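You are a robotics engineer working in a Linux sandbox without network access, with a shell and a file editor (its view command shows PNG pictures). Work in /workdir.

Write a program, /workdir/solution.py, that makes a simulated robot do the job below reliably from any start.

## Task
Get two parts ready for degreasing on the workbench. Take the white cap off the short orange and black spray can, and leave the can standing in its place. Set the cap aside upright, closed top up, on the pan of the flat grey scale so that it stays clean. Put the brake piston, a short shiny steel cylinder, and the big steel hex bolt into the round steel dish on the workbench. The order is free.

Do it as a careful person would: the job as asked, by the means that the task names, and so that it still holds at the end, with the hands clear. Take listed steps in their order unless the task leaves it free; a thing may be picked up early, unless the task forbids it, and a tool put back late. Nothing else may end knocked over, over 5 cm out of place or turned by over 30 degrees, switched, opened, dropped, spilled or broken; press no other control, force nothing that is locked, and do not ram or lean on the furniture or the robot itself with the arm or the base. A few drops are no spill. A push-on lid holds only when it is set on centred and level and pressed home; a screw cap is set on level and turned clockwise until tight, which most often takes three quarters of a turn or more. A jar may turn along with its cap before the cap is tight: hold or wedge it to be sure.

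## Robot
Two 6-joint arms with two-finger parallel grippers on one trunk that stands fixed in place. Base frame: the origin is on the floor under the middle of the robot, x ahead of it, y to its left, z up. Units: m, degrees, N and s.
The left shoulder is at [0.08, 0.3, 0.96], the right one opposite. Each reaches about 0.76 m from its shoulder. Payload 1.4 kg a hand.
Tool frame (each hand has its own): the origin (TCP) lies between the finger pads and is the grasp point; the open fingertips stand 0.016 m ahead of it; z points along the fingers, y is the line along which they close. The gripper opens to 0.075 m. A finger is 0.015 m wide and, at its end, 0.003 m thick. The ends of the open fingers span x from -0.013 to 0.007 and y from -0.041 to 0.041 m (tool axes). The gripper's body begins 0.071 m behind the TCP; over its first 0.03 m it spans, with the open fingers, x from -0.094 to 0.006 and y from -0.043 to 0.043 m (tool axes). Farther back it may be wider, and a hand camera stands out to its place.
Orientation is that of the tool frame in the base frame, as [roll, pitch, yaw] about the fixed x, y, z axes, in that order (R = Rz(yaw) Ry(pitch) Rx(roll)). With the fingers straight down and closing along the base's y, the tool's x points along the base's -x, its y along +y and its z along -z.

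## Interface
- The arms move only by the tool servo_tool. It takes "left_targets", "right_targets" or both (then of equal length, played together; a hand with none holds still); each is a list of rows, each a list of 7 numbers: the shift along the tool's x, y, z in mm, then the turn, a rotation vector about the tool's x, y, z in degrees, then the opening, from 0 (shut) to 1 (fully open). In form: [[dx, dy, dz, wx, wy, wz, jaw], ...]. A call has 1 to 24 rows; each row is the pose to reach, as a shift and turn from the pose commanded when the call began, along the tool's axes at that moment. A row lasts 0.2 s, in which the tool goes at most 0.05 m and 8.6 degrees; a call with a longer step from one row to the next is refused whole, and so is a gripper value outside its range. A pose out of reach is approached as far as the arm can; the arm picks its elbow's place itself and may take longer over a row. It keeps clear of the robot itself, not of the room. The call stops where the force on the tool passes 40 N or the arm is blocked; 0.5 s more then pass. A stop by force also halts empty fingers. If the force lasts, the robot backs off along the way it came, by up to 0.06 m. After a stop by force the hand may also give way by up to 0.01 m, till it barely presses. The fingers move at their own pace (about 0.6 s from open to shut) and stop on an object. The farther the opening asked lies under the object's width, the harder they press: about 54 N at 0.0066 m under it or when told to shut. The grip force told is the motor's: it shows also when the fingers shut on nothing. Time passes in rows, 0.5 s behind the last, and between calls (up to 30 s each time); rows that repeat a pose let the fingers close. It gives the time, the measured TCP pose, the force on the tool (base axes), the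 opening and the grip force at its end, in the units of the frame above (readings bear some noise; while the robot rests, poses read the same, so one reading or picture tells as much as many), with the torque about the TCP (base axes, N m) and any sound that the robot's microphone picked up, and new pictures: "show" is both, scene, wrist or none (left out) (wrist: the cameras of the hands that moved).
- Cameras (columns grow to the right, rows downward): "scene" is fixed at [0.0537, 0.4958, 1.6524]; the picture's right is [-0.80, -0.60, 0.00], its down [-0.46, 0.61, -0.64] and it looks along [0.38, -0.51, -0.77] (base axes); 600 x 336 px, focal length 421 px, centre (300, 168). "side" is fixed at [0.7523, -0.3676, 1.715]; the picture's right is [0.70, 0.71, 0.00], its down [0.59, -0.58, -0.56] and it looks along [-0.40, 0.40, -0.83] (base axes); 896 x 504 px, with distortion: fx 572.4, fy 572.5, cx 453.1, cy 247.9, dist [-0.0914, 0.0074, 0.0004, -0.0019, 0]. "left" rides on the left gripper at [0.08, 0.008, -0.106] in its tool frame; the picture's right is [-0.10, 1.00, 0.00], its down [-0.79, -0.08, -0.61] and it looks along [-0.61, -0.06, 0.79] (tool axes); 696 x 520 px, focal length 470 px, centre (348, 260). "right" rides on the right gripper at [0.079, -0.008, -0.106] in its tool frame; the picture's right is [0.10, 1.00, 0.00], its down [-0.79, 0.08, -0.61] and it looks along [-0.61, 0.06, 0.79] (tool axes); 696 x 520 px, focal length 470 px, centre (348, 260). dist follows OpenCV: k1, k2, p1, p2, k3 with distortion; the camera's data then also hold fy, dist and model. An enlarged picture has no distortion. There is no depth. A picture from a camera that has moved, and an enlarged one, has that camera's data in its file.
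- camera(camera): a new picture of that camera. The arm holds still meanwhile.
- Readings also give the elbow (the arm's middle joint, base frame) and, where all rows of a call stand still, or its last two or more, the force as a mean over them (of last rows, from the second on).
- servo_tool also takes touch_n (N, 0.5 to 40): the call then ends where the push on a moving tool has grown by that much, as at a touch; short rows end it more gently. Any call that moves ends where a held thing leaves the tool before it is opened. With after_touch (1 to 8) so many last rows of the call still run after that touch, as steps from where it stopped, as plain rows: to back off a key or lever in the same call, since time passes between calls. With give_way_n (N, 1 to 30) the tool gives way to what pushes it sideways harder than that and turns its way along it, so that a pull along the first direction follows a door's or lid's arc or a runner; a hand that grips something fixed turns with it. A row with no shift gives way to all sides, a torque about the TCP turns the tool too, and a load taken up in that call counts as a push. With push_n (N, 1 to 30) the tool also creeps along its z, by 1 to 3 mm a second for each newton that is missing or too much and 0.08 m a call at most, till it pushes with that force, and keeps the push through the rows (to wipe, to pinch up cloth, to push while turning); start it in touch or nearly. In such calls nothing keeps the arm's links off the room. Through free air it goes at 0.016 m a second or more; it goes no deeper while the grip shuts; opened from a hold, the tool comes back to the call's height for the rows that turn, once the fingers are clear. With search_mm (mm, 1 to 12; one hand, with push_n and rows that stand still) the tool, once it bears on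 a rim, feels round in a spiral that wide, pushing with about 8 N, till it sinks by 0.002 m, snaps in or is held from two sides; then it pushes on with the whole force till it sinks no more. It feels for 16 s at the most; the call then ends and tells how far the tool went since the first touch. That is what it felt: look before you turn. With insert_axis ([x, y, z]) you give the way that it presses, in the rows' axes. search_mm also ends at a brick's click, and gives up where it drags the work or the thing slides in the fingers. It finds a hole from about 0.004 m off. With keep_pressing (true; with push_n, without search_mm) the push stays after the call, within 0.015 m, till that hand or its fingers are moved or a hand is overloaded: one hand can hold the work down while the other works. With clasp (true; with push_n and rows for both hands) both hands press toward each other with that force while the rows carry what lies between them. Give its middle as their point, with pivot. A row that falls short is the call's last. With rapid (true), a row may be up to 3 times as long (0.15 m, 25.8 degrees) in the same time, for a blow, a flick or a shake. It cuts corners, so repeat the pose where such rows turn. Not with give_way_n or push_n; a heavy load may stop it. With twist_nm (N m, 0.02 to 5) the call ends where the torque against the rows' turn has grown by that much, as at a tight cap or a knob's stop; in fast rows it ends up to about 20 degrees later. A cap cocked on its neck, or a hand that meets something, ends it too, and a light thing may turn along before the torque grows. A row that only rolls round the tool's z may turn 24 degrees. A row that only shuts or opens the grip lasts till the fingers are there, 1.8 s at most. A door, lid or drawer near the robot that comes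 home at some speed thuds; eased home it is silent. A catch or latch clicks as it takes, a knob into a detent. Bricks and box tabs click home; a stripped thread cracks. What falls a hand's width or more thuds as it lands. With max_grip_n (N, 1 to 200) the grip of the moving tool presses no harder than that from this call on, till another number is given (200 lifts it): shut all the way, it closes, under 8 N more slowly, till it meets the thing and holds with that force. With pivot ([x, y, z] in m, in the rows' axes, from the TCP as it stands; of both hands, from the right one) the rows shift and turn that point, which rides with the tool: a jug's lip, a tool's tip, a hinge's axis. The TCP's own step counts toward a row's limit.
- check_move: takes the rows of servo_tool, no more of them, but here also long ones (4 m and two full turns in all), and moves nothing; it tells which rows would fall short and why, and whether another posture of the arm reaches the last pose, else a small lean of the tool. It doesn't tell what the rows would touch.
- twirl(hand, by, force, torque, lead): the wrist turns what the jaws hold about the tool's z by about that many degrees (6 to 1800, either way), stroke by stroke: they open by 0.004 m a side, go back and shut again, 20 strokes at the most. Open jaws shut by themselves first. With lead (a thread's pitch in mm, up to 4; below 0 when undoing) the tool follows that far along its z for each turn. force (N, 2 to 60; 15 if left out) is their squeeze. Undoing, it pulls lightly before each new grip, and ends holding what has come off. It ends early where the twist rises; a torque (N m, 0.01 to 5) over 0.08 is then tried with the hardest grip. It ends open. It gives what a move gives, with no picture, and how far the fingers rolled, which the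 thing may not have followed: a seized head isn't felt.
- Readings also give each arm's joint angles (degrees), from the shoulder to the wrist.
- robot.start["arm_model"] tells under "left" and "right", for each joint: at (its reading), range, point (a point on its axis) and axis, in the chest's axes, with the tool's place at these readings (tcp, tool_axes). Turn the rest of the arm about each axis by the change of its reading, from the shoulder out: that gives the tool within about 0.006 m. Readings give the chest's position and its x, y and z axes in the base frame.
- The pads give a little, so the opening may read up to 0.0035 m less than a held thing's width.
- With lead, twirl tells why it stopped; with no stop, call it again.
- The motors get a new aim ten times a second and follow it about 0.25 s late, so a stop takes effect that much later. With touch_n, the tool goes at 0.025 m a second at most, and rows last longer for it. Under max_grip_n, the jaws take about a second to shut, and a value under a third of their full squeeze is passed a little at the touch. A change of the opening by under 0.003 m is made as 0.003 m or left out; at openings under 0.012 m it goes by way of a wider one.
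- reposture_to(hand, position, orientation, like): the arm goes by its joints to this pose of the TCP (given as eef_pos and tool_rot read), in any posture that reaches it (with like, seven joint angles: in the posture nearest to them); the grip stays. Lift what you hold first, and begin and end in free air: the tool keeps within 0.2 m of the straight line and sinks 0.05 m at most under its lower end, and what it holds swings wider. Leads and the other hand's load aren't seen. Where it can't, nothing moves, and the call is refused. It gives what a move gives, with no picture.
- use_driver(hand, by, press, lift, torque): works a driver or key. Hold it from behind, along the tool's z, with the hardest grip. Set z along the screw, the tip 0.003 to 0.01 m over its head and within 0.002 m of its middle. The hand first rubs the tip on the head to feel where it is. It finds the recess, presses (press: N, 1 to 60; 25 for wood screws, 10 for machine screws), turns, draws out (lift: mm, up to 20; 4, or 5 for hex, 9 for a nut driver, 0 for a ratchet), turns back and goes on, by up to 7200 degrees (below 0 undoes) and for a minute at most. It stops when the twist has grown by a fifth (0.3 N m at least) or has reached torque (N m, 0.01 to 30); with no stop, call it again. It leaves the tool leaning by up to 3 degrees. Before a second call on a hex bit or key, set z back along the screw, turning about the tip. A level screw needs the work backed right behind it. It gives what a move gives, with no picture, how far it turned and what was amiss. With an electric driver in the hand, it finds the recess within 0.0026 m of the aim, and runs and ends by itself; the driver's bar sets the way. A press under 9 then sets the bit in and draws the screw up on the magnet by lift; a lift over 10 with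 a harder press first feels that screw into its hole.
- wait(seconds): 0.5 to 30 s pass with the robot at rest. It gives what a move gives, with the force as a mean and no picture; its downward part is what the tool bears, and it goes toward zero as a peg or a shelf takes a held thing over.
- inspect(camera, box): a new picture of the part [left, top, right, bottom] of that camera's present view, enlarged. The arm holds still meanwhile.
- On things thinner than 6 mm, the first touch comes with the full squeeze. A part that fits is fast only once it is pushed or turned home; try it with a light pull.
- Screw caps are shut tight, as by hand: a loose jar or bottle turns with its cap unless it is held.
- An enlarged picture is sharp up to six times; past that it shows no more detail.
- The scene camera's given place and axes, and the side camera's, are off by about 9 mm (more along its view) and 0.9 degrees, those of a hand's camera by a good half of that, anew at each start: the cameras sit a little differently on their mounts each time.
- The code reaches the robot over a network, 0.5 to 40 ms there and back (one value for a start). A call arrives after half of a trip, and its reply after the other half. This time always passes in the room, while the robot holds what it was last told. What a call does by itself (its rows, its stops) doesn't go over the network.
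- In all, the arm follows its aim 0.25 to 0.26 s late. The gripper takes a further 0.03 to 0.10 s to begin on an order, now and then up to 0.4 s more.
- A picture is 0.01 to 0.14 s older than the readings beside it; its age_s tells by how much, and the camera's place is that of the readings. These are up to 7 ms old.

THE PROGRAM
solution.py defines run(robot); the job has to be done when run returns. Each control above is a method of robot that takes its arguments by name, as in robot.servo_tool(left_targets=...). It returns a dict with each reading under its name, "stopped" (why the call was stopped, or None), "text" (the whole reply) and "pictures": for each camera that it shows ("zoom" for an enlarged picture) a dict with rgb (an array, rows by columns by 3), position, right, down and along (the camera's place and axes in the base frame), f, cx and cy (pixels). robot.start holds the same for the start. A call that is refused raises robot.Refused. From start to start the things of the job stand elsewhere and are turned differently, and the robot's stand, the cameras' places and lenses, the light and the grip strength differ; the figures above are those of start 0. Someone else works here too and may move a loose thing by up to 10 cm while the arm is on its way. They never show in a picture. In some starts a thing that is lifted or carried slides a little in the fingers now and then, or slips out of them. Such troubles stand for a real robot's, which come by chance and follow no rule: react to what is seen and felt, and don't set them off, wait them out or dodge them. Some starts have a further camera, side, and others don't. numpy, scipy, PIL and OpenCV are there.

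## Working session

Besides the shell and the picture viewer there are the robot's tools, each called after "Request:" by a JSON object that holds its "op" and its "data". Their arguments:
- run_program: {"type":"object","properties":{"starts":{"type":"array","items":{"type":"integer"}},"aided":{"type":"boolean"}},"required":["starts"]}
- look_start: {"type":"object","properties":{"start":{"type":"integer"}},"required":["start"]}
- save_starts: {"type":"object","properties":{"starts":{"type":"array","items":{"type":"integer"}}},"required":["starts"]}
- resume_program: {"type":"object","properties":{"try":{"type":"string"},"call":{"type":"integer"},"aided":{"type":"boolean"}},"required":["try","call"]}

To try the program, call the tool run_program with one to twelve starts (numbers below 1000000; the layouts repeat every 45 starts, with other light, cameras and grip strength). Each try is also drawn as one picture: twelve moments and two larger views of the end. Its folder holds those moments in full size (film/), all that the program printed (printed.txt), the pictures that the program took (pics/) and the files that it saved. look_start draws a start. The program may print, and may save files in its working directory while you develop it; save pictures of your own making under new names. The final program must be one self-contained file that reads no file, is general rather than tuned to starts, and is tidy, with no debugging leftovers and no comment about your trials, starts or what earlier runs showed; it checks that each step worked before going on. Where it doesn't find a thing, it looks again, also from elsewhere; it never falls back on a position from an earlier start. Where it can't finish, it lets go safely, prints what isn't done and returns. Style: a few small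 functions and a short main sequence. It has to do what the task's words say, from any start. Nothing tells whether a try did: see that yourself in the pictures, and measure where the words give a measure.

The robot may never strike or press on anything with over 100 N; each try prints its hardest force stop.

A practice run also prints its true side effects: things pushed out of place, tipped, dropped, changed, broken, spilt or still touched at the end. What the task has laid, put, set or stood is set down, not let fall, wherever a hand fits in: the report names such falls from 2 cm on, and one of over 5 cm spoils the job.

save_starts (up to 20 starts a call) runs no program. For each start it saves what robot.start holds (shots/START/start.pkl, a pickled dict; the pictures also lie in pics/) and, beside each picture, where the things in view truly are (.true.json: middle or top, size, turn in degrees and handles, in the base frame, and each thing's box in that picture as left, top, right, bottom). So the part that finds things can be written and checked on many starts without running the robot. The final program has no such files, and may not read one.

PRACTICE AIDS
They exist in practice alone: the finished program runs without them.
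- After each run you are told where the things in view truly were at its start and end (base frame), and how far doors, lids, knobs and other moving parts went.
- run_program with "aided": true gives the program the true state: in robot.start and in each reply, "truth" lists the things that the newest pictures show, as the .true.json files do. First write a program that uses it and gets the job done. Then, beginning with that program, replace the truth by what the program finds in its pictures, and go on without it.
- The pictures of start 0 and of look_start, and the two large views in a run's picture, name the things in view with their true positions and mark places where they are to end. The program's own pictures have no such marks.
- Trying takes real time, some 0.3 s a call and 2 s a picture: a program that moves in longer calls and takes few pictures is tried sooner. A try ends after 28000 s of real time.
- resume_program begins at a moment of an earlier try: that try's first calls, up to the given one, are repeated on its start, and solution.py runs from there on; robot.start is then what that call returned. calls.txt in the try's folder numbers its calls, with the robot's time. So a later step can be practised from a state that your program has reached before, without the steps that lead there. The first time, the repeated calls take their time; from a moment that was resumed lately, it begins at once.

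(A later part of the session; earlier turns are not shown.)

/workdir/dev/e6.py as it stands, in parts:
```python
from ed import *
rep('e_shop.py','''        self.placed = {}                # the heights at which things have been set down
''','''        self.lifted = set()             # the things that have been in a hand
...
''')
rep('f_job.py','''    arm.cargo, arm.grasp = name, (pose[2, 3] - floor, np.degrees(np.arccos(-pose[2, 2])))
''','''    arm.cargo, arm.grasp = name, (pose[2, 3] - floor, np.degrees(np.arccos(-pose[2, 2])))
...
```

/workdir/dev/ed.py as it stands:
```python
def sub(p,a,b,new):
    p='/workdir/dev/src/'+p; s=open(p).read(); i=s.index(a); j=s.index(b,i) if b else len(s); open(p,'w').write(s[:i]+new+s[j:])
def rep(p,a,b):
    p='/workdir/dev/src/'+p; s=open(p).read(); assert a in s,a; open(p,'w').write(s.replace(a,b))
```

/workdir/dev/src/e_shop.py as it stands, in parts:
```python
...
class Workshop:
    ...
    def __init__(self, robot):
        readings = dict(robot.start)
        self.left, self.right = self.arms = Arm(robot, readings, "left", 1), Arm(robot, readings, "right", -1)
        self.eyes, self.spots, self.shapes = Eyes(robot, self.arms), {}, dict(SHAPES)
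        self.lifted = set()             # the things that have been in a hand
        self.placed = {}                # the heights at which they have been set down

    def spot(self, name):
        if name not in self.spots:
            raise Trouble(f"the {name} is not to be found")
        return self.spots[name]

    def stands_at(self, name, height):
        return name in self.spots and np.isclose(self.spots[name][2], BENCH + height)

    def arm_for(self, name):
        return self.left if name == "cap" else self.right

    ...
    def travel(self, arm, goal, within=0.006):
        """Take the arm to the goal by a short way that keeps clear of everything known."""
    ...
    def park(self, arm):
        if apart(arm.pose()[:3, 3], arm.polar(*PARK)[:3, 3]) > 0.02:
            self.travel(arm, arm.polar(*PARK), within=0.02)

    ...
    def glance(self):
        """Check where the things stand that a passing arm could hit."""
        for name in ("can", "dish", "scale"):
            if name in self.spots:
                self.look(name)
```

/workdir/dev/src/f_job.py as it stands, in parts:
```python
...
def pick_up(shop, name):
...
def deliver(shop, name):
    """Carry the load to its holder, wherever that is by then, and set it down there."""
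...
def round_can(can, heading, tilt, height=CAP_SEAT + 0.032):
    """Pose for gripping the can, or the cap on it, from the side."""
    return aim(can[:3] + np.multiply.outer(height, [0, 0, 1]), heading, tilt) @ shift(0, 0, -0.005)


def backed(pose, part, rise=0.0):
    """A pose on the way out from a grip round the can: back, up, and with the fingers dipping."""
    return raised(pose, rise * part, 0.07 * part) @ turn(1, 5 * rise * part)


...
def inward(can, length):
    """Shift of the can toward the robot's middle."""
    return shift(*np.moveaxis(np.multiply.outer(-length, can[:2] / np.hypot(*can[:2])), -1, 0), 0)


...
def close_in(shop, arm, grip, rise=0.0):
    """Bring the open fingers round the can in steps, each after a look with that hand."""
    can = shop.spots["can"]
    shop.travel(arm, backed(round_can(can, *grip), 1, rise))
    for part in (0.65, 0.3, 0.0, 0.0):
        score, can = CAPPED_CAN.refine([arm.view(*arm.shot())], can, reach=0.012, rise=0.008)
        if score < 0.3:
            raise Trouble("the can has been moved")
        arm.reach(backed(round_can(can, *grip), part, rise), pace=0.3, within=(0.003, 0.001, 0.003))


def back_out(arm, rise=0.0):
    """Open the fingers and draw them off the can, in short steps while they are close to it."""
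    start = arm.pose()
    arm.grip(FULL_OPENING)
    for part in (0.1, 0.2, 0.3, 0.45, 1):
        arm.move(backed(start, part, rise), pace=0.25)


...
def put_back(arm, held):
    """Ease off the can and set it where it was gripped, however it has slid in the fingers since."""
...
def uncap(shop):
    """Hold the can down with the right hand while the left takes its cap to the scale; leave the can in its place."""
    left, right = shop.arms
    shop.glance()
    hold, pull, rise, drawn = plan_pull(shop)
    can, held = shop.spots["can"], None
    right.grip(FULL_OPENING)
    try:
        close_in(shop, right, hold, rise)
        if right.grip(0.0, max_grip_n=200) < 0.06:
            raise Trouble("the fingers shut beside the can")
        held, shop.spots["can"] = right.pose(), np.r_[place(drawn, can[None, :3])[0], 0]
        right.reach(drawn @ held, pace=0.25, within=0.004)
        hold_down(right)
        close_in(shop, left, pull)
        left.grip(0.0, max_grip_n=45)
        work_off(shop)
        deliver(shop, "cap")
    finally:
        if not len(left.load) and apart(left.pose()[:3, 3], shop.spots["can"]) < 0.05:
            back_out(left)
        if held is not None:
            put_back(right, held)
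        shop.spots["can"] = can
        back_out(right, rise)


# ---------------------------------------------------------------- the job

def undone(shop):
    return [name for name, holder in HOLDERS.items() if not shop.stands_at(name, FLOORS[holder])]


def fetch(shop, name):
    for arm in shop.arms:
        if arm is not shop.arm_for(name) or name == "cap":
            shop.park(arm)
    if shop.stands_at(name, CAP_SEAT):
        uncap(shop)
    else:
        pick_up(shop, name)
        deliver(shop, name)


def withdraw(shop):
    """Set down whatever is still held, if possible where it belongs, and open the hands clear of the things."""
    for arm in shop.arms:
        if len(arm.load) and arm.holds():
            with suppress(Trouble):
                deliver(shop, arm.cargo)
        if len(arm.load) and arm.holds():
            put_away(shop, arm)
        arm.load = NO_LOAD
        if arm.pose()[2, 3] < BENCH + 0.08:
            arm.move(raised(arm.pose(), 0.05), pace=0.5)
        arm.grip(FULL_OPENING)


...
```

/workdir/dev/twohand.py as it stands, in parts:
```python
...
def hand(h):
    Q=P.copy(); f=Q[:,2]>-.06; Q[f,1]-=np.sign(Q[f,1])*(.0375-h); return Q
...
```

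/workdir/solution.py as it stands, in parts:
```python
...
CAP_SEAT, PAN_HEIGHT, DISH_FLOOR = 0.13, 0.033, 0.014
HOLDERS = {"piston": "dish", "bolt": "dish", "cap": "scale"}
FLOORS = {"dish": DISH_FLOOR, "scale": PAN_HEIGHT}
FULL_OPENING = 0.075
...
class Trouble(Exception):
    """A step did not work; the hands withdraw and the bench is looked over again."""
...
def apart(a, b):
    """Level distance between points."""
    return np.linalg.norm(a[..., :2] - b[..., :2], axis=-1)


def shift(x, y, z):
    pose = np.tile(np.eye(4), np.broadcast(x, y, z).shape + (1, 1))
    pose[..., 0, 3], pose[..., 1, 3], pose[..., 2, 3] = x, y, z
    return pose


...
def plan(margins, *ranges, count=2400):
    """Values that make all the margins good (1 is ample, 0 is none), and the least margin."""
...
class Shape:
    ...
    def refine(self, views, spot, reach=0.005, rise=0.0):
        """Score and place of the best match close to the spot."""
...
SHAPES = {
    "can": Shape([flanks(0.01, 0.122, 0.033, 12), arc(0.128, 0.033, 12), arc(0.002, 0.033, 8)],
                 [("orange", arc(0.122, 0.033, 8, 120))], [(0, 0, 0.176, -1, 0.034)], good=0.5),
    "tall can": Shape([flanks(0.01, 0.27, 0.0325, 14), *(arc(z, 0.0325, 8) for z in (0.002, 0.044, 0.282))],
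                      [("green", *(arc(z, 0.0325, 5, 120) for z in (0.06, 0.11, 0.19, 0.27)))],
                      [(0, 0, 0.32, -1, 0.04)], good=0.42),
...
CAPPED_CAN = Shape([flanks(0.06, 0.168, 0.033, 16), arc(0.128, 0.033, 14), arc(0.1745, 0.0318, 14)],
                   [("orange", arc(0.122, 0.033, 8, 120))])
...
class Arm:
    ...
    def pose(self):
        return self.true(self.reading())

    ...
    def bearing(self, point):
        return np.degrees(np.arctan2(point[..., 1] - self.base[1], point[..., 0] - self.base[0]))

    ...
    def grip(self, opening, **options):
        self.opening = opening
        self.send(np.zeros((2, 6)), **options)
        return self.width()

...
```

View /workdir/dev/a.png

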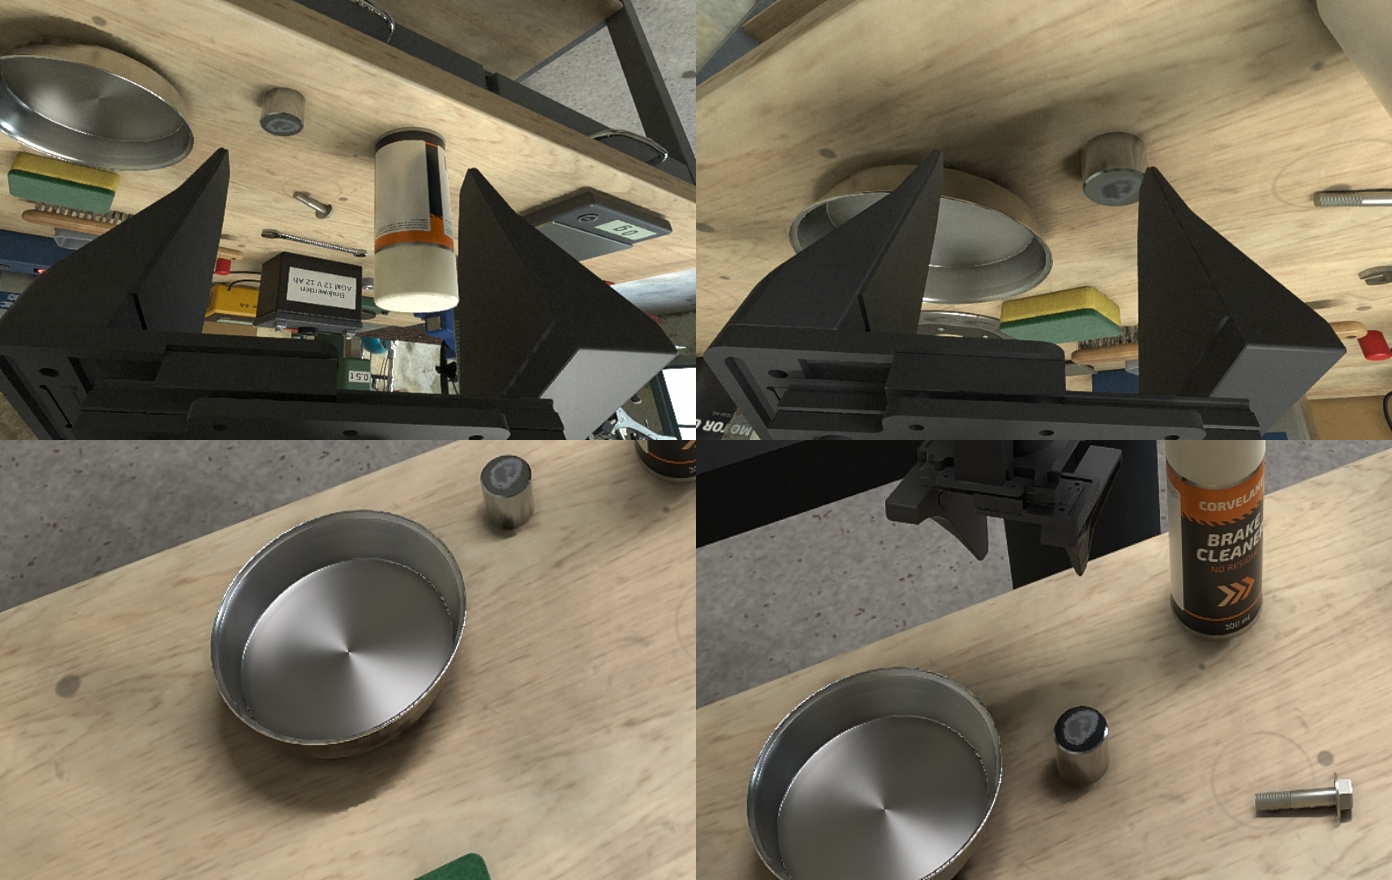

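Request:
{"op": "run_program", "data": {"starts": [35,36,37,38,39]}}

```text
start 35: the program ran to its end; ended at 266 s after 206 calls; force stops 0; side effects: none; picture: runs/049_start35/film.png
truly, at the start (base frame, m): small capped brake cleaner can middle [0.674, 0.027, 0.931], turned 86.0 degrees; lid middle [0.674, 0.027, 1.003], turned 86.0 degrees; scale pan top [0.57, 0.25, 0.883], turned -90.0 degrees; brake piston middle [0.429, -0.035, 0.865], turned 49.0 degrees; steel parts dish middle [0.495, -0.324, 0.871], turned 167.0 degrees; M10 hex bolt middle [0.538, -0.139, 0.858], turned 111.0 degrees; scale tare key middle [0.47, 0.197, 0.879], slid to -0.0 (shut 0.0, open 0.002); parts scale middle [0.545, 0.25, 0.866], turned -90.0 degrees; brake cleaner can middle [0.72, 0.265, 0.996], turned -90.0 degrees; copper paste tin middle [0.725, 0.16, 0.863], turned -90.0 degrees; left workbench drawer middle [0.725, 0.289, 0.724], slid to 0.0 (shut 0.0, open 0.685); bench can spray button middle [0.72, 0.265, 1.153], slid to -0.0 (shut 0.0, open 0.003); sponge middle [0.73, -0.305, 0.866]; red workshop rag middle [0.8, 0.454, 0.855], its own corners [[0.67, 0.579, 0.853], [0.672, 0.332, 0.855], [0.929, 0.333, 0.853], [0.93, 0.58, 0.854]], 97% lying open; radiator cap middle [0.835, 0.23, 0.856], turned -90.0 degrees
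truly, at the end (base frame, m): small capped brake cleaner can middle [0.673, 0.027, 0.931], turned 87.0 degrees; lid middle [0.57, 0.255, 0.906], turned 77.0 degrees; scale pan top [0.57, 0.25, 0.883], turned -90.0 degrees; brake piston middle [0.469, -0.307, 0.879], turned -6.0 degrees; steel parts dish middle [0.495, -0.324, 0.871], turned 167.0 degrees; M10 hex bolt middle [0.523, -0.32, 0.872], turned -122.0 degrees; scale tare key middle [0.47, 0.197, 0.879], slid to -0.0 (shut 0.0, open 0.002); parts scale middle [0.545, 0.25, 0.866], turned -90.0 degrees
truly, parts that move: scale tare key slides from 0 (shut) to 2 (open) mm: -0 at the start, -0 to -0 on the way, -0 at the end; left workbench drawer slides from 0 (shut) to 685 (open) mm: 0 at the start, 0 to 0 on the way, 0 at the end; bench can spray button slides from 0 (shut) to 3 (open) mm: -0 at the start, -0 to -0 on the way, -0 at the end; middle workbench drawer slides from 0 (shut) to 685 (open) mm: 0 at the start, 0 to 0 on the way, 0 at the end; right workbench drawer slides from 0 (shut) to 685 (open) mm: 0 at the start, 0 to 0 on the way, 0 at the end

start 36: the program ran to its end; ended at 276 s after 217 calls; force stops 0; side effects: none; picture: runs/049_start36/film.png
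truly, at the start (base frame, m): small capped brake cleaner can middle [0.509, 0.044, 0.931], turned 109.0 degrees; lid middle [0.509, 0.044, 1.003], turned 109.0 degrees; scale pan top [0.52, 0.2, 0.883], turned -90.0 degrees; brake piston middle [0.564, -0.098, 0.865], turned 7.0 degrees; steel parts dish middle [0.483, -0.238, 0.871], turned -44.0 degrees; M10 hex bolt middle [0.629, -0.181, 0.858], turned -129.0 degrees; scale tare key middle [0.42, 0.147, 0.879], slid to -0.0 (shut 0.0, open 0.002); parts scale middle [0.495, 0.2, 0.866], turned -90.0 degrees; sponge middle [0.68, -0.355, 0.866]; brake cleaner can middle [0.67, 0.215, 0.996], turned -90.0 degrees; left workbench drawer middle [0.675, 0.239, 0.724], slid to 0.0 (shut 0.0, open 0.685); middle workbench drawer middle [0.675, -0.2, 0.724], slid to 0.0 (shut 0.0, open 0.685); copper paste tin middle [0.675, 0.11, 0.863], turned -90.0 degrees
truly, at the end (base frame, m): small capped brake cleaner can middle [0.507, 0.041, 0.931], turned 108.0 degrees; lid middle [0.516, 0.201, 0.906], turned 134.0 degrees; scale pan top [0.52, 0.2, 0.883], turned -90.0 degrees; brake piston middle [0.501, -0.283, 0.879], turned -38.0 degrees; steel parts dish middle [0.527, -0.297, 0.871], turned -47.0 degrees; M10 hex bolt middle [0.548, -0.299, 0.872], turned -118.0 degrees; scale tare key middle [0.42, 0.147, 0.879], slid to -0.0 (shut 0.0, open 0.002); parts scale middle [0.495, 0.2, 0.866], turned -90.0 degrees
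truly, parts that move: scale tare key slides from 0 (shut) to 2 (open) mm: -0 at the start, -0 to -0 on the way, -0 at the end; left workbench drawer slides from 0 (shut) to 685 (open) mm: 0 at the start, 0 to 0 on the way, 0 at the end; middle workbench drawer slides from 0 (shut) to 685 (open) mm: 0 at the start, 0 to 0 on the way, 0 at the end; bench can spray button slides from 0 (shut) to 3 (open) mm: -0 at the start, -0 to -0 on the way, -0 at the end; right workbench drawer slides from 0 (shut) to 685 (open) mm: 0 at the start, 0 to 0 on the way, 0 at the end; bronze bush slides from 0 (shut) to 26 (open) mm: 0 at the start, 0 to 0 on the way, 0 at the end

start 37: the program ran to its end; ended at 290 s after 219 calls; force stops 0; side effects: none; picture: runs/049_start37/film.png
truly, at the start (base frame, m): small capped brake cleaner can middle [0.442, 0.02, 0.931], turned -48.0 degrees; lid middle [0.442, 0.02, 1.003], turned -48.0 degrees; scale pan top [0.47, 0.25, 0.883], turned -90.0 degrees; brake piston middle [0.534, -0.063, 0.865], turned -110.0 degrees; steel parts dish middle [0.468, -0.178, 0.871], turned 180.0 degrees; M10 hex bolt middle [0.595, -0.057, 0.858], turned -85.0 degrees; scale tare key middle [0.37, 0.197, 0.879], slid to -0.0 (shut 0.0, open 0.002); parts scale middle [0.445, 0.25, 0.866], turned -90.0 degrees; sponge middle [0.63, -0.305, 0.866]; brake disc middle [0.67, -0.47, 0.852], turned -90.0 degrees; brake cleaner can middle [0.62, 0.265, 0.996], turned -90.0 degrees; wire brush middle [0.725, -0.21, 0.87], turned -90.0 degrees; copper paste tin middle [0.625, 0.16, 0.863], turned -90.0 degrees; left workbench drawer middle [0.625, 0.289, 0.724], slid to 0.0 (shut 0.0, open 0.685); float bowl middle [0.8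, -0.278, 0.867], turned -80.0 degrees; bench can spray button middle [0.62, 0.265, 1.153], slid to -0.0 (shut 0.0, open 0.003)
truly, at the end (base frame, m): small capped brake cleaner can middle [0.442, 0.019, 0.931], turned -48.0 degrees; lid middle [0.468, 0.256, 0.906], turned -11.0 degrees; scale pan top [0.47, 0.25, 0.883], turned -90.0 degrees; brake piston middle [0.502, -0.178, 0.879], turned -150.0 degrees; steel parts dish middle [0.468, -0.178, 0.871], turned -180.0 degrees; M10 hex bolt middle [0.461, -0.177, 0.872], turned -84.0 degrees; scale tare key middle [0.37, 0.197, 0.879], slid to -0.0 (shut 0.0, open 0.002); parts scale middle [0.445, 0.25, 0.866], turned -90.0 degrees; brake cleaner can middle [0.62, 0.265, 0.996], turned -90.0 degrees; bench can spray button middle [0.62, 0.265, 1.153], slid to -0.0 (shut 0.0, open 0.003)
truly, parts that move: scale tare key slides from 0 (shut) to 2 (open) mm: -0 at the start, -0 to -0 on the way, -0 at the end; left workbench drawer slides from 0 (shut) to 685 (open) mm: 0 at the start, 0 to 0 on the way, 0 at the end; bench can spray button slides from 0 (shut) to 3 (open) mm: -0 at the start, -0 to -0 on the way, -0 at the end; middle workbench drawer slides from 0 (shut) to 685 (open) mm: 0 at the start, 0 to 0 on the way, 0 at the end; bronze bush slides from 0 (shut) to 26 (open) mm: 0 at the start, 0 to 0 on the way, 0 at the end

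start 38: the program ran to its end; ended at 294 s after 226 calls; force stops 0; side effects: none; picture: runs/049_start38/film.png
truly, at the start (base frame, m): small capped brake cleaner can middle [0.513, 0.056, 0.931], turned 82.0 degrees; lid middle [0.513, 0.056, 1.003], turned 82.0 degrees; scale pan top [0.57, 0.25, 0.883], turned -90.0 degrees; brake piston middle [0.558, -0.014, 0.865], turned 80.0 degrees; steel parts dish middle [0.506, -0.239, 0.871], turned -30.0 degrees; M10 hex bolt middle [0.685, -0.051, 0.858], turned 82.0 degrees; scale tare key middle [0.47, 0.197, 0.879], slid to -0.0 (shut 0.0, open 0.002); parts scale middle [0.545, 0.25, 0.866], turned -90.0 degrees; sponge middle [0.73, -0.305, 0.866]; brake cleaner can middle [0.72, 0.265, 0.996], turned -90.0 degrees; copper paste tin middle [0.725, 0.16, 0.863], turned -90.0 degrees; left workbench drawer middle [0.725, 0.289, 0.724], slid to 0.0 (shut 0.0, open 0.685); middle workbench drawer middle [0.725, -0.15, 0.724], slid to 0.0 (shut 0.0, open 0.685); brake disc middle [0.77, -0.47, 0.852], turned -90.0 degrees; bench can spray button middle [0.72, 0.265, 1.153], slid to -0.0 (shut 0.0, open 0.003); wire brush middle [0.825, -0.21, 0.87], turned -90.0 degrees
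truly, at the end (base frame, m): small capped brake cleaner can middle [0.513, 0.054, 0.931], turned 83.0 degrees; lid middle [0.566, 0.252, 0.906], turned 117.0 degrees; scale pan top [0.57, 0.25, 0.883], turned -90.0 degrees; brake piston middle [0.535, -0.236, 0.879], turned 24.0 degrees; steel parts dish middle [0.506, -0.239, 0.871], turned -30.0 degrees; M10 hex bolt middle [0.487, -0.26, 0.872], turned -69.0 degrees; scale tare key middle [0.47, 0.197, 0.879], slid to -0.0 (shut 0.0, open 0.002); parts scale middle [0.545, 0.25, 0.866], turned -90.0 degrees
truly, parts that move: scale tare key slides from 0 (shut) to 2 (open) mm: -0 at the start, -0 to -0 on the way, -0 at the end; left workbench drawer slides from 0 (shut) to 685 (open) mm: 0 at the start, 0 to 0 on the way, 0 at the end; middle workbench drawer slides from 0 (shut) to 685 (open) mm: 0 at the start, 0 to 0 on the way, 0 at the end; bench can spray button slides from 0 (shut) to 3 (open) mm: -0 at the start, -0 to -0 on the way, -0 at the end; right workbench drawer slides from 0 (shut) to 685 (open) mm: 0 at the start, 0 to 0 on the way, 0 at the end; bronze bush slides from 0 (shut) to 26 (open) mm: 0 at the start, 0 to 0 on the way, 0 at the end

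start 39: the program ran to its end; ended at 287 s after 212 calls; force stops 0; side effects: none; picture: runs/049_start39/film.png
truly, at the start (base frame, m): small capped brake cleaner can middle [0.502, -0.022, 0.931], turned 105.0 degrees; lid middle [0.502, -0.022, 1.003], turned 105.0 degrees; scale pan top [0.57, 0.25, 0.883], turned -90.0 degrees; brake piston middle [0.596, -0.107, 0.865], turned 174.0 degrees; steel parts dish middle [0.481, -0.246, 0.871], turned 109.0 degrees; M10 hex bolt middle [0.69, -0.046, 0.858], turned 21.0 degrees; scale tare key middle [0.47, 0.197, 0.879], slid to -0.0 (shut 0.0, open 0.002); parts scale middle [0.545, 0.25, 0.866], turned -90.0 degrees; brake cleaner can middle [0.72, 0.265, 0.996], turned -90.0 degrees; copper paste tin middle [0.725, 0.16, 0.863], turned -90.0 degrees; left workbench drawer middle [0.725, 0.289, 0.724], slid to 0.0 (shut 0.0, open 0.685); bench can spray button middle [0.72, 0.265, 1.153], slid to -0.0 (shut 0.0, open 0.003); sponge middle [0.73, -0.305, 0.866]; red workshop rag middle [0.8, 0.454, 0.855], its own corners [[0.67, 0.579, 0.853], [0.672, 0.332, 0.855], [0.929, 0.333, 0.853], [0.93, 0.58, 0.854]], 97% lying open; radiator cap middle [0.835, 0.23, 0.856], turned -90.0 degrees
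truly, at the end (base frame, m): small capped brake cleaner can middle [0.503, -0.017, 0.931], turned 106.0 degrees; lid middle [0.573, 0.242, 0.906], turned 116.0 degrees; scale pan top [0.57, 0.25, 0.883], turned -90.0 degrees; brake piston middle [0.507, -0.225, 0.879], turned -156.0 degrees; steel parts dish middle [0.481, -0.246, 0.871], turned 109.0 degrees; M10 hex bolt middle [0.468, -0.26, 0.872], turned -30.0 degrees; scale tare key middle [0.47, 0.197, 0.879], slid to -0.0 (shut 0.0, open 0.002); parts scale middle [0.545, 0.25, 0.866], turned -90.0 degrees
truly, parts that move: scale tare key slides from 0 (shut) to 2 (open) mm: -0 at the start, -0 to -0 on the way, -0 at the end; left workbench drawer slides from 0 (shut) to 685 (open) mm: 0 at the start, 0 to 0 on the way, 0 at the end; bench can spray button slides from 0 (shut) to 3 (open) mm: -0 at the start, -0 to -0 on the way, -0 at the end; middle workbench drawer slides from 0 (shut) to 685 (open) mm: 0 at the start, 0 to 0 on the way, 0 at the end; right workbench drawer slides from 0 (shut) to 685 (open) mm: 0 at the start, 0 to 0 on the way, 0 at the end; bronze bush slides from 0 (shut) to 26 (open) mm: 0 at the start, 0 to 0 on the way, 0 at the end
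```

Request:
{"op": "run_program", "data": {"starts": [40,41,42,43,44]}}

```text
start 40: the program ran to its end; ended at 249 s after 208 calls; force stops 0; side effects: none; picture: runs/050_start40/film.png
truly, at the start (base frame, m): small capped brake cleaner can middle [0.508, 0.068, 0.931], turned 85.0 degrees; lid middle [0.508, 0.068, 1.003], turned 85.0 degrees; scale pan top [0.52, 0.3, 0.883], turned -90.0 degrees; brake piston middle [0.399, 0.013, 0.865], turned 66.0 degrees; steel parts dish middle [0.454, -0.193, 0.871], turned 127.0 degrees; M10 hex bolt middle [0.598, -0.032, 0.858], turned -158.0 degrees; scale tare key middle [0.42, 0.247, 0.879], slid to -0.0 (shut 0.0, open 0.002); parts scale middle [0.495, 0.3, 0.866], turned -90.0 degrees; sponge middle [0.68, -0.255, 0.866]; brake cleaner can middle [0.67, 0.315, 0.996], turned -90.0 degrees; copper paste tin middle [0.675, 0.21, 0.863], turned -90.0 degrees; left workbench drawer middle [0.675, 0.339, 0.724], slid to 0.0 (shut 0.0, open 0.685); brake disc middle [0.72, -0.42, 0.852], turned -90.0 degrees; middle workbench drawer middle [0.675, -0.1, 0.724], slid to 0.0 (shut 0.0, open 0.685); bench can spray button middle [0.67, 0.315, 1.153], slid to -0.0 (shut 0.0, open 0.003)
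truly, at the end (base frame, m): small capped brake cleaner can middle [0.506, 0.066, 0.931], turned 85.0 degrees; lid middle [0.521, 0.298, 0.906], turned 112.0 degrees; scale pan top [0.52, 0.3, 0.883], turned -90.0 degrees; brake piston middle [0.425, -0.198, 0.879], turned 67.0 degrees; steel parts dish middle [0.454, -0.193, 0.871], turned 127.0 degrees; M10 hex bolt middle [0.473, -0.191, 0.872], turned -93.0 degrees; scale tare key middle [0.42, 0.247, 0.879], slid to -0.0 (shut 0.0, open 0.002); parts scale middle [0.495, 0.3, 0.866], turned -90.0 degrees; brake cleaner can middle [0.67, 0.315, 0.996], turned -90.0 degrees
truly, parts that move: scale tare key slides from 0 (shut) to 2 (open) mm: -0 at the start, -0 to -0 on the way, -0 at the end; left workbench drawer slides from 0 (shut) to 685 (open) mm: 0 at the start, 0 to 0 on the way, 0 at the end; middle workbench drawer slides from 0 (shut) to 685 (open) mm: 0 at the start, 0 to 0 on the way, 0 at the end; bench can spray button slides from 0 (shut) to 3 (open) mm: -0 at the start, -0 to -0 on the way, -0 at the end; right workbench drawer slides from 0 (shut) to 685 (open) mm: 0 at the start, 0 to 0 on the way, 0 at the end; bronze bush slides from 0 (shut) to 26 (open) mm: 0 at the start, 0 to 0 on the way, 0 at the end

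start 41: the program ran to its end; ended at 255 s after 209 calls; force stops 0; side effects: none; picture: runs/050_start41/film.png
truly, at the start (base frame, m): small capped brake cleaner can middle [0.459, -0.024, 0.931], turned -104.0 degrees; lid middle [0.459, -0.024, 1.003], turned -104.0 degrees; scale pan top [0.47, 0.25, 0.883], turned -90.0 degrees; brake piston middle [0.336, -0.125, 0.865], turned -160.0 degrees; steel parts dish middle [0.449, -0.283, 0.871], turned -57.0 degrees; M10 hex bolt middle [0.641, -0.112, 0.858], turned 33.0 degrees; scale tare key middle [0.37, 0.197, 0.879], slid to -0.0 (shut 0.0, open 0.002); parts scale middle [0.445, 0.25, 0.866], turned -90.0 degrees; sponge middle [0.63, -0.305, 0.866]; brake cleaner can middle [0.62, 0.265, 0.996], turned -90.0 degrees; copper paste tin middle [0.625, 0.16, 0.863], turned -90.0 degrees; left workbench drawer middle [0.625, 0.289, 0.724], slid to 0.0 (shut 0.0, open 0.685); middle workbench drawer middle [0.625, -0.15, 0.724], slid to 0.0 (shut 0.0, open 0.685); brake disc middle [0.67, -0.47, 0.852], turned -90.0 degrees; bench can spray button middle [0.62, 0.265, 1.153], slid to -0.0 (shut 0.0, open 0.003); wire brush middle [0.725, -0.21, 0.87], turned -90.0 degrees
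truly, at the end (base frame, m): small capped brake cleaner can middle [0.459, -0.028, 0.931], turned -104.0 degrees; lid middle [0.472, 0.249, 0.906], turned -80.0 degrees; scale pan top [0.47, 0.25, 0.883], turned -90.0 degrees; brake piston middle [0.418, -0.266, 0.879], turned -166.0 degrees; steel parts dish middle [0.449, -0.283, 0.871], turned -57.0 degrees; M10 hex bolt middle [0.456, -0.304, 0.872], turned 60.0 degrees; scale tare key middle [0.37, 0.197, 0.879], slid to -0.0 (shut 0.0, open 0.002); parts scale middle [0.445, 0.25, 0.866], turned -90.0 degrees; brake cleaner can middle [0.62, 0.265, 0.996], turned -90.0 degrees; bench can spray button middle [0.62, 0.265, 1.153], slid to -0.0 (shut 0.0, open 0.003); sponge middle [0.63, -0.305, 0.866]
truly, parts that move: scale tare key slides from 0 (shut) to 2 (open) mm: -0 at the start, -0 to -0 on the way, -0 at the end; left workbench drawer slides from 0 (shut) to 685 (open) mm: 0 at the start, 0 to 0 on the way, 0 at the end; middle workbench drawer slides from 0 (shut) to 685 (open) mm: 0 at the start, 0 to 0 on the way, 0 at the end; bench can spray button slides from 0 (shut) to 3 (open) mm: -0 at the start, -0 to -0 on the way, -0 at the end; right workbench drawer slides from 0 (shut) to 685 (open) mm: 0 at the start, 0 to 0 on the way, 0 at the end

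start 42: the program ran to its end; ended at 357 s after 261 calls; force stops 0; side effects: none; picture: runs/050_start42/film.png
truly, at the start (base frame, m): small capped brake cleaner can middle [0.628, 0.0, 0.931], turned 160.0 degrees; lid middle [0.628, 0.0, 1.003], turned 160.0 degrees; scale pan top [0.52, 0.25, 0.883], turned -90.0 degrees; brake piston middle [0.397, -0.024, 0.865], turned 15.0 degrees; steel parts dish middle [0.477, -0.326, 0.871], turned -34.0 degrees; M10 hex bolt middle [0.677, -0.164, 0.858], turned 50.0 degrees; scale tare key middle [0.42, 0.197, 0.879], slid to -0.0 (shut 0.0, open 0.002); parts scale middle [0.495, 0.25, 0.866], turned -90.0 degrees; sponge middle [0.68, -0.305, 0.866]; brake cleaner can middle [0.67, 0.265, 0.996], turned -90.0 degrees; copper paste tin middle [0.675, 0.16, 0.863], turned -90.0 degrees; left workbench drawer middle [0.675, 0.289, 0.724], slid to 0.0 (shut 0.0, open 0.685); middle workbench drawer middle [0.675, -0.15, 0.724], slid to 0.0 (shut 0.0, open 0.685); brake disc middle [0.72, -0.47, 0.852], turned -90.0 degrees
truly, at the end (base frame, m): small capped brake cleaner can middle [0.627, -0.001, 0.931], turned 160.0 degrees; lid middle [0.516, 0.247, 0.906], turned 154.0 degrees; scale pan top [0.52, 0.25, 0.883], turned -90.0 degrees; brake piston middle [0.452, -0.407, 0.881], turned -20.0 degrees; steel parts dish middle [0.493, -0.423, 0.871], turned -36.0 degrees; M10 hex bolt middle [0.51, -0.428, 0.872], turned 53.0 degrees; scale tare key middle [0.42, 0.197, 0.879], slid to -0.0 (shut 0.0, open 0.002); parts scale middle [0.495, 0.25, 0.866], turned -90.0 degrees
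truly, parts that move: scale tare key slides from 0 (shut) to 2 (open) mm: -0 at the start, -0 to -0 on the way, -0 at the end; left workbench drawer slides from 0 (shut) to 685 (open) mm: 0 at the start, 0 to 0 on the way, 0 at the end; middle workbench drawer slides from 0 (shut) to 685 (open) mm: 0 at the start, 0 to 0 on the way, 0 at the end; bench can spray button slides from 0 (shut) to 3 (open) mm: -0 at the start, -0 to -0 on the way, -0 at the end; bath timer dial turns from 0 (shut) to 90 (open) degrees: 0 at the start, 0 to 0 on the way, 0 at the end
Starting over: the right hand was stopped: stopped in row 8 (right hand): the held thing left the tool; the commanded pose is now the measured one
Starting over: the cap is no longer in sight

start 43: the program ran to its end; ended at 337 s after 240 calls; force stops 0; side effects: none; picture: runs/050_start43/film.png
truly, at the start (base frame, m): small capped brake cleaner can middle [0.491, 0.076, 0.931], turned 81.0 degrees; lid middle [0.491, 0.076, 1.003], turned 81.0 degrees; scale pan top [0.57, 0.25, 0.883], turned -90.0 degrees; brake piston middle [0.437, 0.001, 0.865], turned 40.0 degrees; steel parts dish middle [0.581, -0.253, 0.871], turned 96.0 degrees; M10 hex bolt middle [0.751, -0.205, 0.858], turned -85.0 degrees; parts scale middle [0.545, 0.25, 0.866], turned -90.0 degrees; sponge middle [0.73, -0.305, 0.866]; brake cleaner can middle [0.72, 0.265, 0.996], turned -90.0 degrees; copper paste tin middle [0.725, 0.16, 0.863], turned -90.0 degrees; left workbench drawer middle [0.725, 0.289, 0.724], slid to 0.0 (shut 0.0, open 0.685); middle workbench drawer middle [0.725, -0.15, 0.724], slid to 0.0 (shut 0.0, open 0.685); brake disc middle [0.77, -0.47, 0.852], turned -90.0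 degrees; bench can spray button middle [0.72, 0.265, 1.153], slid to -0.0 (shut 0.0, open 0.003); red workshop rag middle [0.8, 0.454, 0.855], its own corners [[0.67, 0.579, 0.853], [0.672, 0.332, 0.855], [0.929, 0.333, 0.853], [0.93, 0.58, 0.854]], 97% lying open; wire brush middle [0.825, -0.21, 0.87], turned -90.0 degrees
truly, at the end (base frame, m): small capped brake cleaner can middle [0.492, 0.072, 0.931], turned 81.0 degrees; lid middle [0.569, 0.248, 0.906], turned 114.0 degrees; scale pan top [0.57, 0.25, 0.883], turned -90.0 degrees; brake piston middle [0.55, -0.253, 0.879], turned -20.0 degrees; steel parts dish middle [0.581, -0.253, 0.871], turned 96.0 degrees; M10 hex bolt middle [0.602, -0.256, 0.872], turned -92.0 degrees; scale tare key middle [0.47, 0.197, 0.879], slid to -0.0 (shut 0.0, open 0.002); parts scale middle [0.545, 0.25, 0.866], turned -90.0 degrees
truly, parts that move: left workbench drawer slides from 0 (shut) to 685 (open) mm: 0 at the start, 0 to 0 on the way, 0 at the end; middle workbench drawer slides from 0 (shut) to 685 (open) mm: 0 at the start, 0 to 0 on the way, 0 at the end; bench can spray button slides from 0 (shut) to 3 (open) mm: -0 at the start, -0 to -0 on the way, -0 at the end; scale tare key slides from 0 (shut) to 2 (open) mm: -0 at the start, -0 to -0 on the way, -0 at the end; right workbench drawer slides from 0 (shut) to 685 (open) mm: 0 at the start, 0 to 0 on the way, 0 at the end; bath timer dial turns from 0 (shut) to 90 (open) degrees: 0 at the start, 0 to 0 on the way, 0 at the end; bronze bush slides from 0 (shut) to 26 (open) mm: 0 at the start, 0 to 0 on the way, 0 at the end

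start 44: the simulator could not run this start; take another
```

View /workdir/runs/050_start42/film.png

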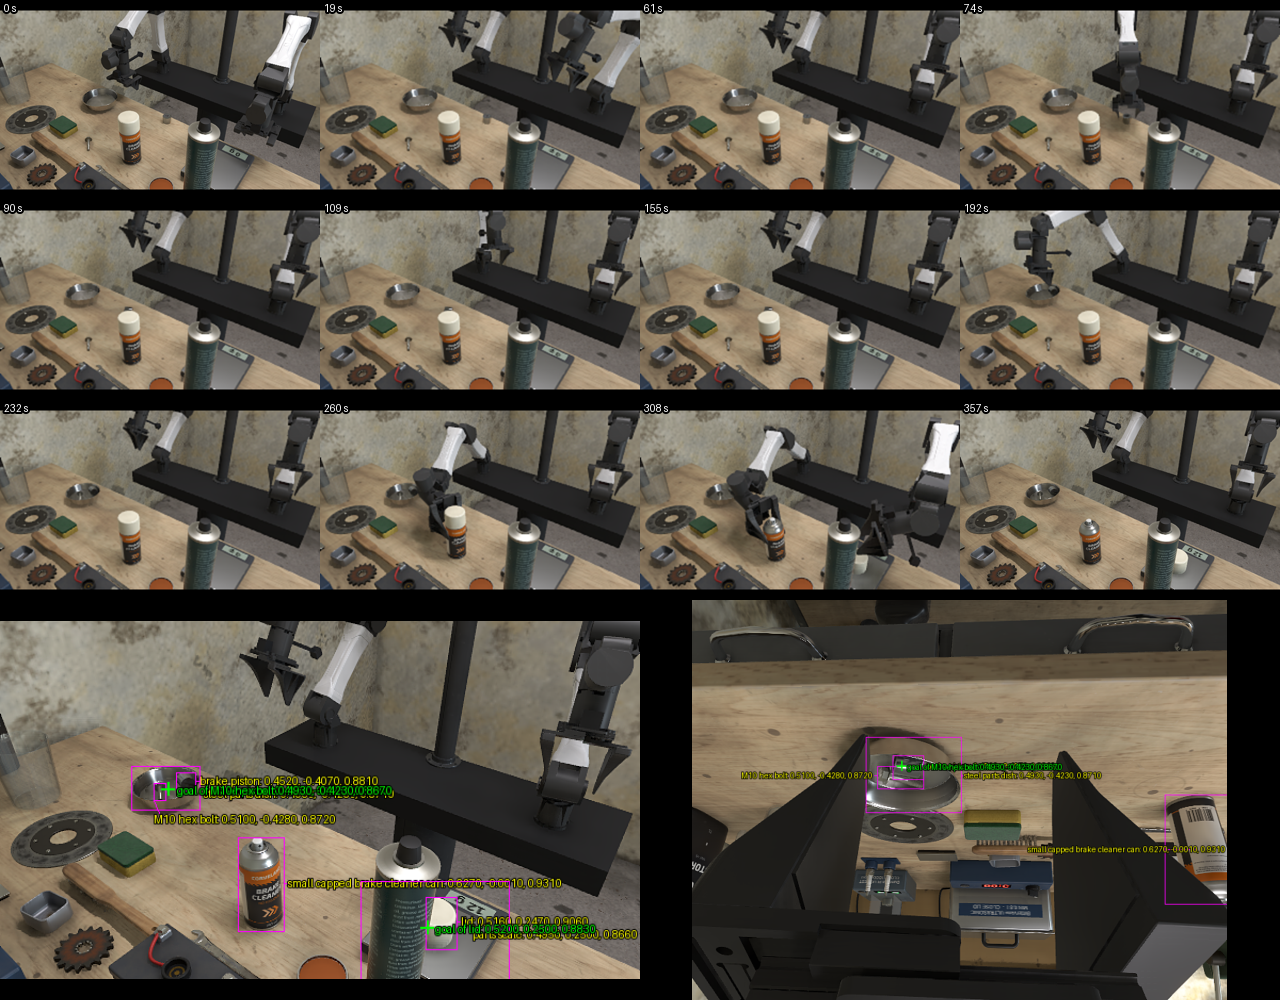

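```bash
cd /workdir/runs/050_start42; awk '{printf "%s:%s:%s ", $1,$2,substr($4,1,1)}' calls.txt | fold -w 220; echo; ls pics | grep png | tr '\n' ' '
```

```text
1:1.0:s 2:3.1:s 3:4.1:s 4:6.2:s 5:7.2:s 6:8.1:s 7:8.1:i 8:8.2:i 9:8.2:i 10:8.2:i 11:8.2:i 12:8.3:i 13:8.3:i 14:8.4:i 15:8.4:i 16:10.7:s 17:10.7:c 18:12.8:s 19:12.8:c 20:15.1:s 21:15.1:c 22:17.1:s 23:17.1:c 24:18.9:s 25:1
8.9:c 26:21.1:s 27:25.1:s 28:25.1:c 29:27.1:s 30:27.1:c 31:29.5:s 32:29.5:c 33:31.5:s 34:31.5:c 35:33.3:s 36:33.3:c 37:35.4:s 38:60.7:i 39:60.8:i 40:60.9:i 41:68.6:s 42:72.1:s 43:72.2:c 44:72.6:i 45:74.4:s 46:75.7:s 47:7
7.0:s 48:78.6:s 49:79.5:s 50:79.5:i 51:79.6:i 52:79.7:i 53:84.6:s 54:85.5:s 55:86.9:s 56:89.8:s 57:89.8:i 58:89.9:i 59:89.9:i 60:89.9:i 61:90.0:i 62:90.0:i 63:90.0:i 64:90.1:i 65:90.1:i 66:92.5:s 67:92.5:c 68:94.5:s 69:9
4.5:c 70:97.5:s 71:97.5:c 72:99.5:s 73:99.5:c 74:101.0:s 75:101.0:c 76:102.8:s 77:106.6:s 78:106.6:c 79:108.6:s 80:108.6:c 81:111.6:s 82:111.6:c 83:114.0:s 84:114.0:c 85:116.0:s 86:116.0:c 87:117.8:s 88:146.9:i 89:147.0:
i 90:147.1:i 91:155.4:s 92:158.4:s 93:158.4:c 94:158.9:i 95:160.6:s 96:161.9:s 97:163.2:s 98:164.8:s 99:165.7:s 100:165.7:i 101:165.8:i 102:165.9:i 103:170.9:s 104:171.6:s 105:171.6:c 106:172.1:i 107:173.4:s 108:174.1:s 
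109:174.8:s 110:174.8:i 111:175.8:s 112:176.8:s 113:177.5:s 114:178.6:s 115:180.8:s 116:181.9:s 117:181.9:c 118:182.4:i 119:182.7:i 120:182.7:i 121:182.8:i 122:191.6:s 123:196.9:s 124:197.6:s 125:198.3:s 126:198.4:c 127:
198.8:i 128:200.3:s 129:201.6:s 130:202.5:s 131:203.2:s 132:204.5:s 133:205.8:s 134:208.4:w 135:209.5:s 136:212.0:w 137:212.1:i 138:212.1:i 139:212.2:i 140:218.6:s 141:218.6:c 142:218.7:i 143:220.0:s 144:220.7:s 145:220.
8:i 146:221.9:s 147:222.8:s 148:223.5:s 149:225.1:s 150:227.2:s 151:228.3:s 152:228.3:c 153:228.5:i 154:232.4:s 155:232.4:i 156:232.5:i 157:232.5:i 158:241.8:s 159:246.5:s 160:246.6:c 161:248.4:s 162:249.1:s 163:249.1:c 
164:250.6:s 165:251.4:s 166:252.2:s 167:252.2:c 168:253.4:s 169:254.4:s 170:254.4:c 171:255.2:s 172:256.4:s 173:258.3:s 174:259.2:s 175:260.1:s 176:261.1:s 177:262.0:s 178:262.9:s 179:267.1:s 180:267.1:c 181:268.8:s 182:
268.8:c 183:270.3:s 184:270.3:c 185:271.6:s 186:272.3:s 187:272.3:c 188:273.2:s 189:274.5:s 190:277.2:s 191:280.0:s 192:282.7:s 193:285.0:s 194:285.1:i 195:285.1:i 196:285.2:i 197:292.1:s 198:292.8:s 199:292.8:c 200:293.
0:i 201:294.1:s 202:294.8:s 203:294.8:i 204:296.0:s 205:297.1:s 206:299.3:s 207:300.2:s 208:300.2:c 209:300.4:i 210:301.3:s 211:302.0:s 212:302.7:s 213:303.5:s 214:304.2:s 215:304.9:s 216:305.7:s 217:307.8:s 218:308.9:s 
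219:309.7:s 220:310.4:s 221:311.5:s 222:312.8:s 223:313.7:s 224:314.6:s 225:315.6:s 226:317.7:s 227:318.6:s 228:319.6:s 229:323.9:s 230:328.9:s 231:328.9:i 232:328.9:i 233:329.0:i 234:329.0:i 235:329.0:i 236:329.1:i 237:
329.1:i 238:329.1:i 239:329.2:i 240:331.1:s 241:331.2:c 242:333.3:s 243:333.4:c 244:335.7:s 245:335.7:c 246:337.5:s 247:337.5:c 248:339.1:s 249:339.1:c 250:341.1:s 251:345.3:s 252:345.4:c 253:347.5:s 254:347.6:c 255:350.
3:s 256:350.3:c 257:352.5:s 258:352.5:c 259:354.1:s 260:354.1:c 261:356.7:s 
000_left.png 000_right.png 000_scene.png 000_side.png 008_zoom.png 009_zoom.png 010_zoom.png 011_zoom.png 012_zoom.png 013_zoom.png 014_zoom.png 015_zoom.png 016_zoom.png 018_left.png 021_left.png 023_left.png 025_left.png 028_left.png 032_right.png 034_right.png 036_right.png 039_right.png 041_right.png 043_zoom.png 045_zoom.png 046_zoom.png 050_right.png 051_zoom.png 059_zoom.png 060_zoom.png 061_zoom.png 068_zoom.png 069_zoom.png 070_zoom.png 071_zoom.png 072_zoom.png 073_zoom.png 074_zoom.png 075_zoom.png 076_zoom.png 078_left.png 080_left.png 083_left.png 085_left.png 087_left.png 091_right.png 094_right.png 096_right.png 098_right.png 101_right.png 103_zoom.png 105_zoom.png 106_zoom.png 110_right.png 111_zoom.png 118_zoom.png 119_zoom.png 120_zoom.png 123_right.png 124_zoom.png 129_zoom.png 136_right.png 137_zoom.png 138_zoom.png 139_zoom.png 140_zoom.png 146_right.png 147_zoom.png 158_zoom.png 159_zoom.png 160_zoom.png 163_right.png 164_zoom.png 167_zoom.png 174_right.png 175_zoom.png 178_zoom.png 179_zoom.png 180_zoom.png 184_right.png 187_right.png 191_right.png 194_right.png 205_left.png 207_left.png 209_left.png 212_left.png 220_zoom.png 221_zoom.png 222_zoom.png 226_left.png 227_zoom.png 230_zoom.png 235_left.png 236_zoom.png 260_zoom.png 261_zoom.png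 262_zoom.png 263_zoom.png 264_zoom.png 265_zoom.png 266_zoom.png 267_zoom.png 268_zoom.png 270_left.png 272_left.png 274_left.png 276_left.png 278_left.png 281_right.png 284_right.png 286_right.png 288_right.png 290_right.png 
```

```bash
cd /workdir/dev; cp -r src old/src8; cp ../solution.py old/solution_v8_14of14.py; python - <<'E'
from ed import *
rep('e_shop.py','''        self.placed = {}                # the heights at which they have been set down
''','''        self.placed = {}                # the heights at which they have been set down
        self.homes = {}                 # the spots that things moved for a while have to go back to
''')
rep('f_job.py','''    can = shop.spots["can"]
    shop.travel(arm, backed(round_can(can, *grip), 1, rise))
    for part in (0.65, 0.3, 0.0, 0.0):
        score, can = CAPPED_CAN.refine(''','''    can, shape = shop.spots["can"], CAPPED_CAN if shop.stands_at("cap", CAP_SEAT) else SHAPES["can"]
    shop.travel(arm, backed(round_can(can, *grip), 1, rise))
    for part in (0.65, 0.3, 0.0, 0.0):
        score, can = shape.refine(''')
rep('f_job.py','''# ---------------------------------------------------------------- the job

def undone(shop):
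    return [name for name, holder in HOLDERS.items() if not shop.stands_at(name, FLOORS[holder])]
''','''def move_can(shop, goal):
    """Stand the can at another spot, with the left hand."""
    shop.glance()
    left, can, height = shop.left, shop.spot("can"), 0.1
    moved, touching = shift(*(goal - can)[:3]), ("can", "cap") if shop.stands_at("cap", CAP_SEAT) else ("can",)

    def margins(heading, tilt, rise):
        way = np.array([backed(round_can(can, heading, tilt, height), part, rise) for part in (0, 0.25, 0.5, 1)])
        return shop.margins(left, [*way, *moved @ way], FULL_OPENING, *touching)

    (heading, tilt, rise), least = plan(margins, left.bearing(can) + np.array([-60, 30]), (78, 88), (0.01, 0.07))
    if least < -0.15:
        raise Trouble("the left hand cannot get at the can")
    left.grip(FULL_OPENING)
    try:
        close_in(shop, left, (heading, tilt, height), rise)
        put_back(left, moved @ grip_can(left))
        shop.spots["can"] = goal
    finally:
        back_out(left, rise)


# ---------------------------------------------------------------- the job

def undone(shop):
    strayed = [name for name, home in shop.homes.items() if apart(shop.spots.get(name, home), home) > 0.02]
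    return [name for name, holder in HOLDERS.items() if not shop.stands_at(name, FLOORS[holder])] + strayed
''')
rep('f_job.py','''        if right.grip(0.0, max_grip_n=200) < 0.06:
            raise Trouble("the fingers shut beside the can")
        held, shop.spots["can"] = right.pose(), np.r_''','''        held, shop.spots["can"] = grip_can(right), np.r_''')
rep('f_job.py','''def back_out(arm, rise=0.0):''','''def grip_can(arm):
    """Shut the fingers on the can; returns the hand's pose."""
    if arm.grip(0.0, max_grip_n=200) < 0.06:
        raise Trouble("the fingers shut beside the can")
    return arm.pose()


def back_out(arm, rise=0.0):''')
sub('f_job.py','def fetch(','def withdraw(','''def fetch(shop, name):
    """Do the next step for this thing; a can that the right hand can barely reach is first brought nearer."""
    for arm in shop.arms:
        if arm is not shop.arm_for(name) or name in ("cap", "can"):
            shop.park(arm)
    if name == "can":
        move_can(shop, shop.homes["can"])
    elif not shop.stands_at(name, CAP_SEAT):
        pick_up(shop, name)
        deliver(shop, name)
    elif (far := apart(shop.spot("can"), shop.right.base)) > 0.725:
        move_can(shop, inward(shop.homes.setdefault("can", shop.spot("can")), far - 0.65))
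    else:
        uncap(shop)


''')
E
grep -n "inward" src/f_job.py
```

```text
219:def inward(can, length):
231:        holding, drawn = right.balls(hold, 0.066), inward(can, draw)
245:    return values[:3], values[3:5], values[5], inward(can, values[6])
371:        move_can(shop, inward(shop.homes.setdefault("can", shop.spot("can")), far - 0.65))
```

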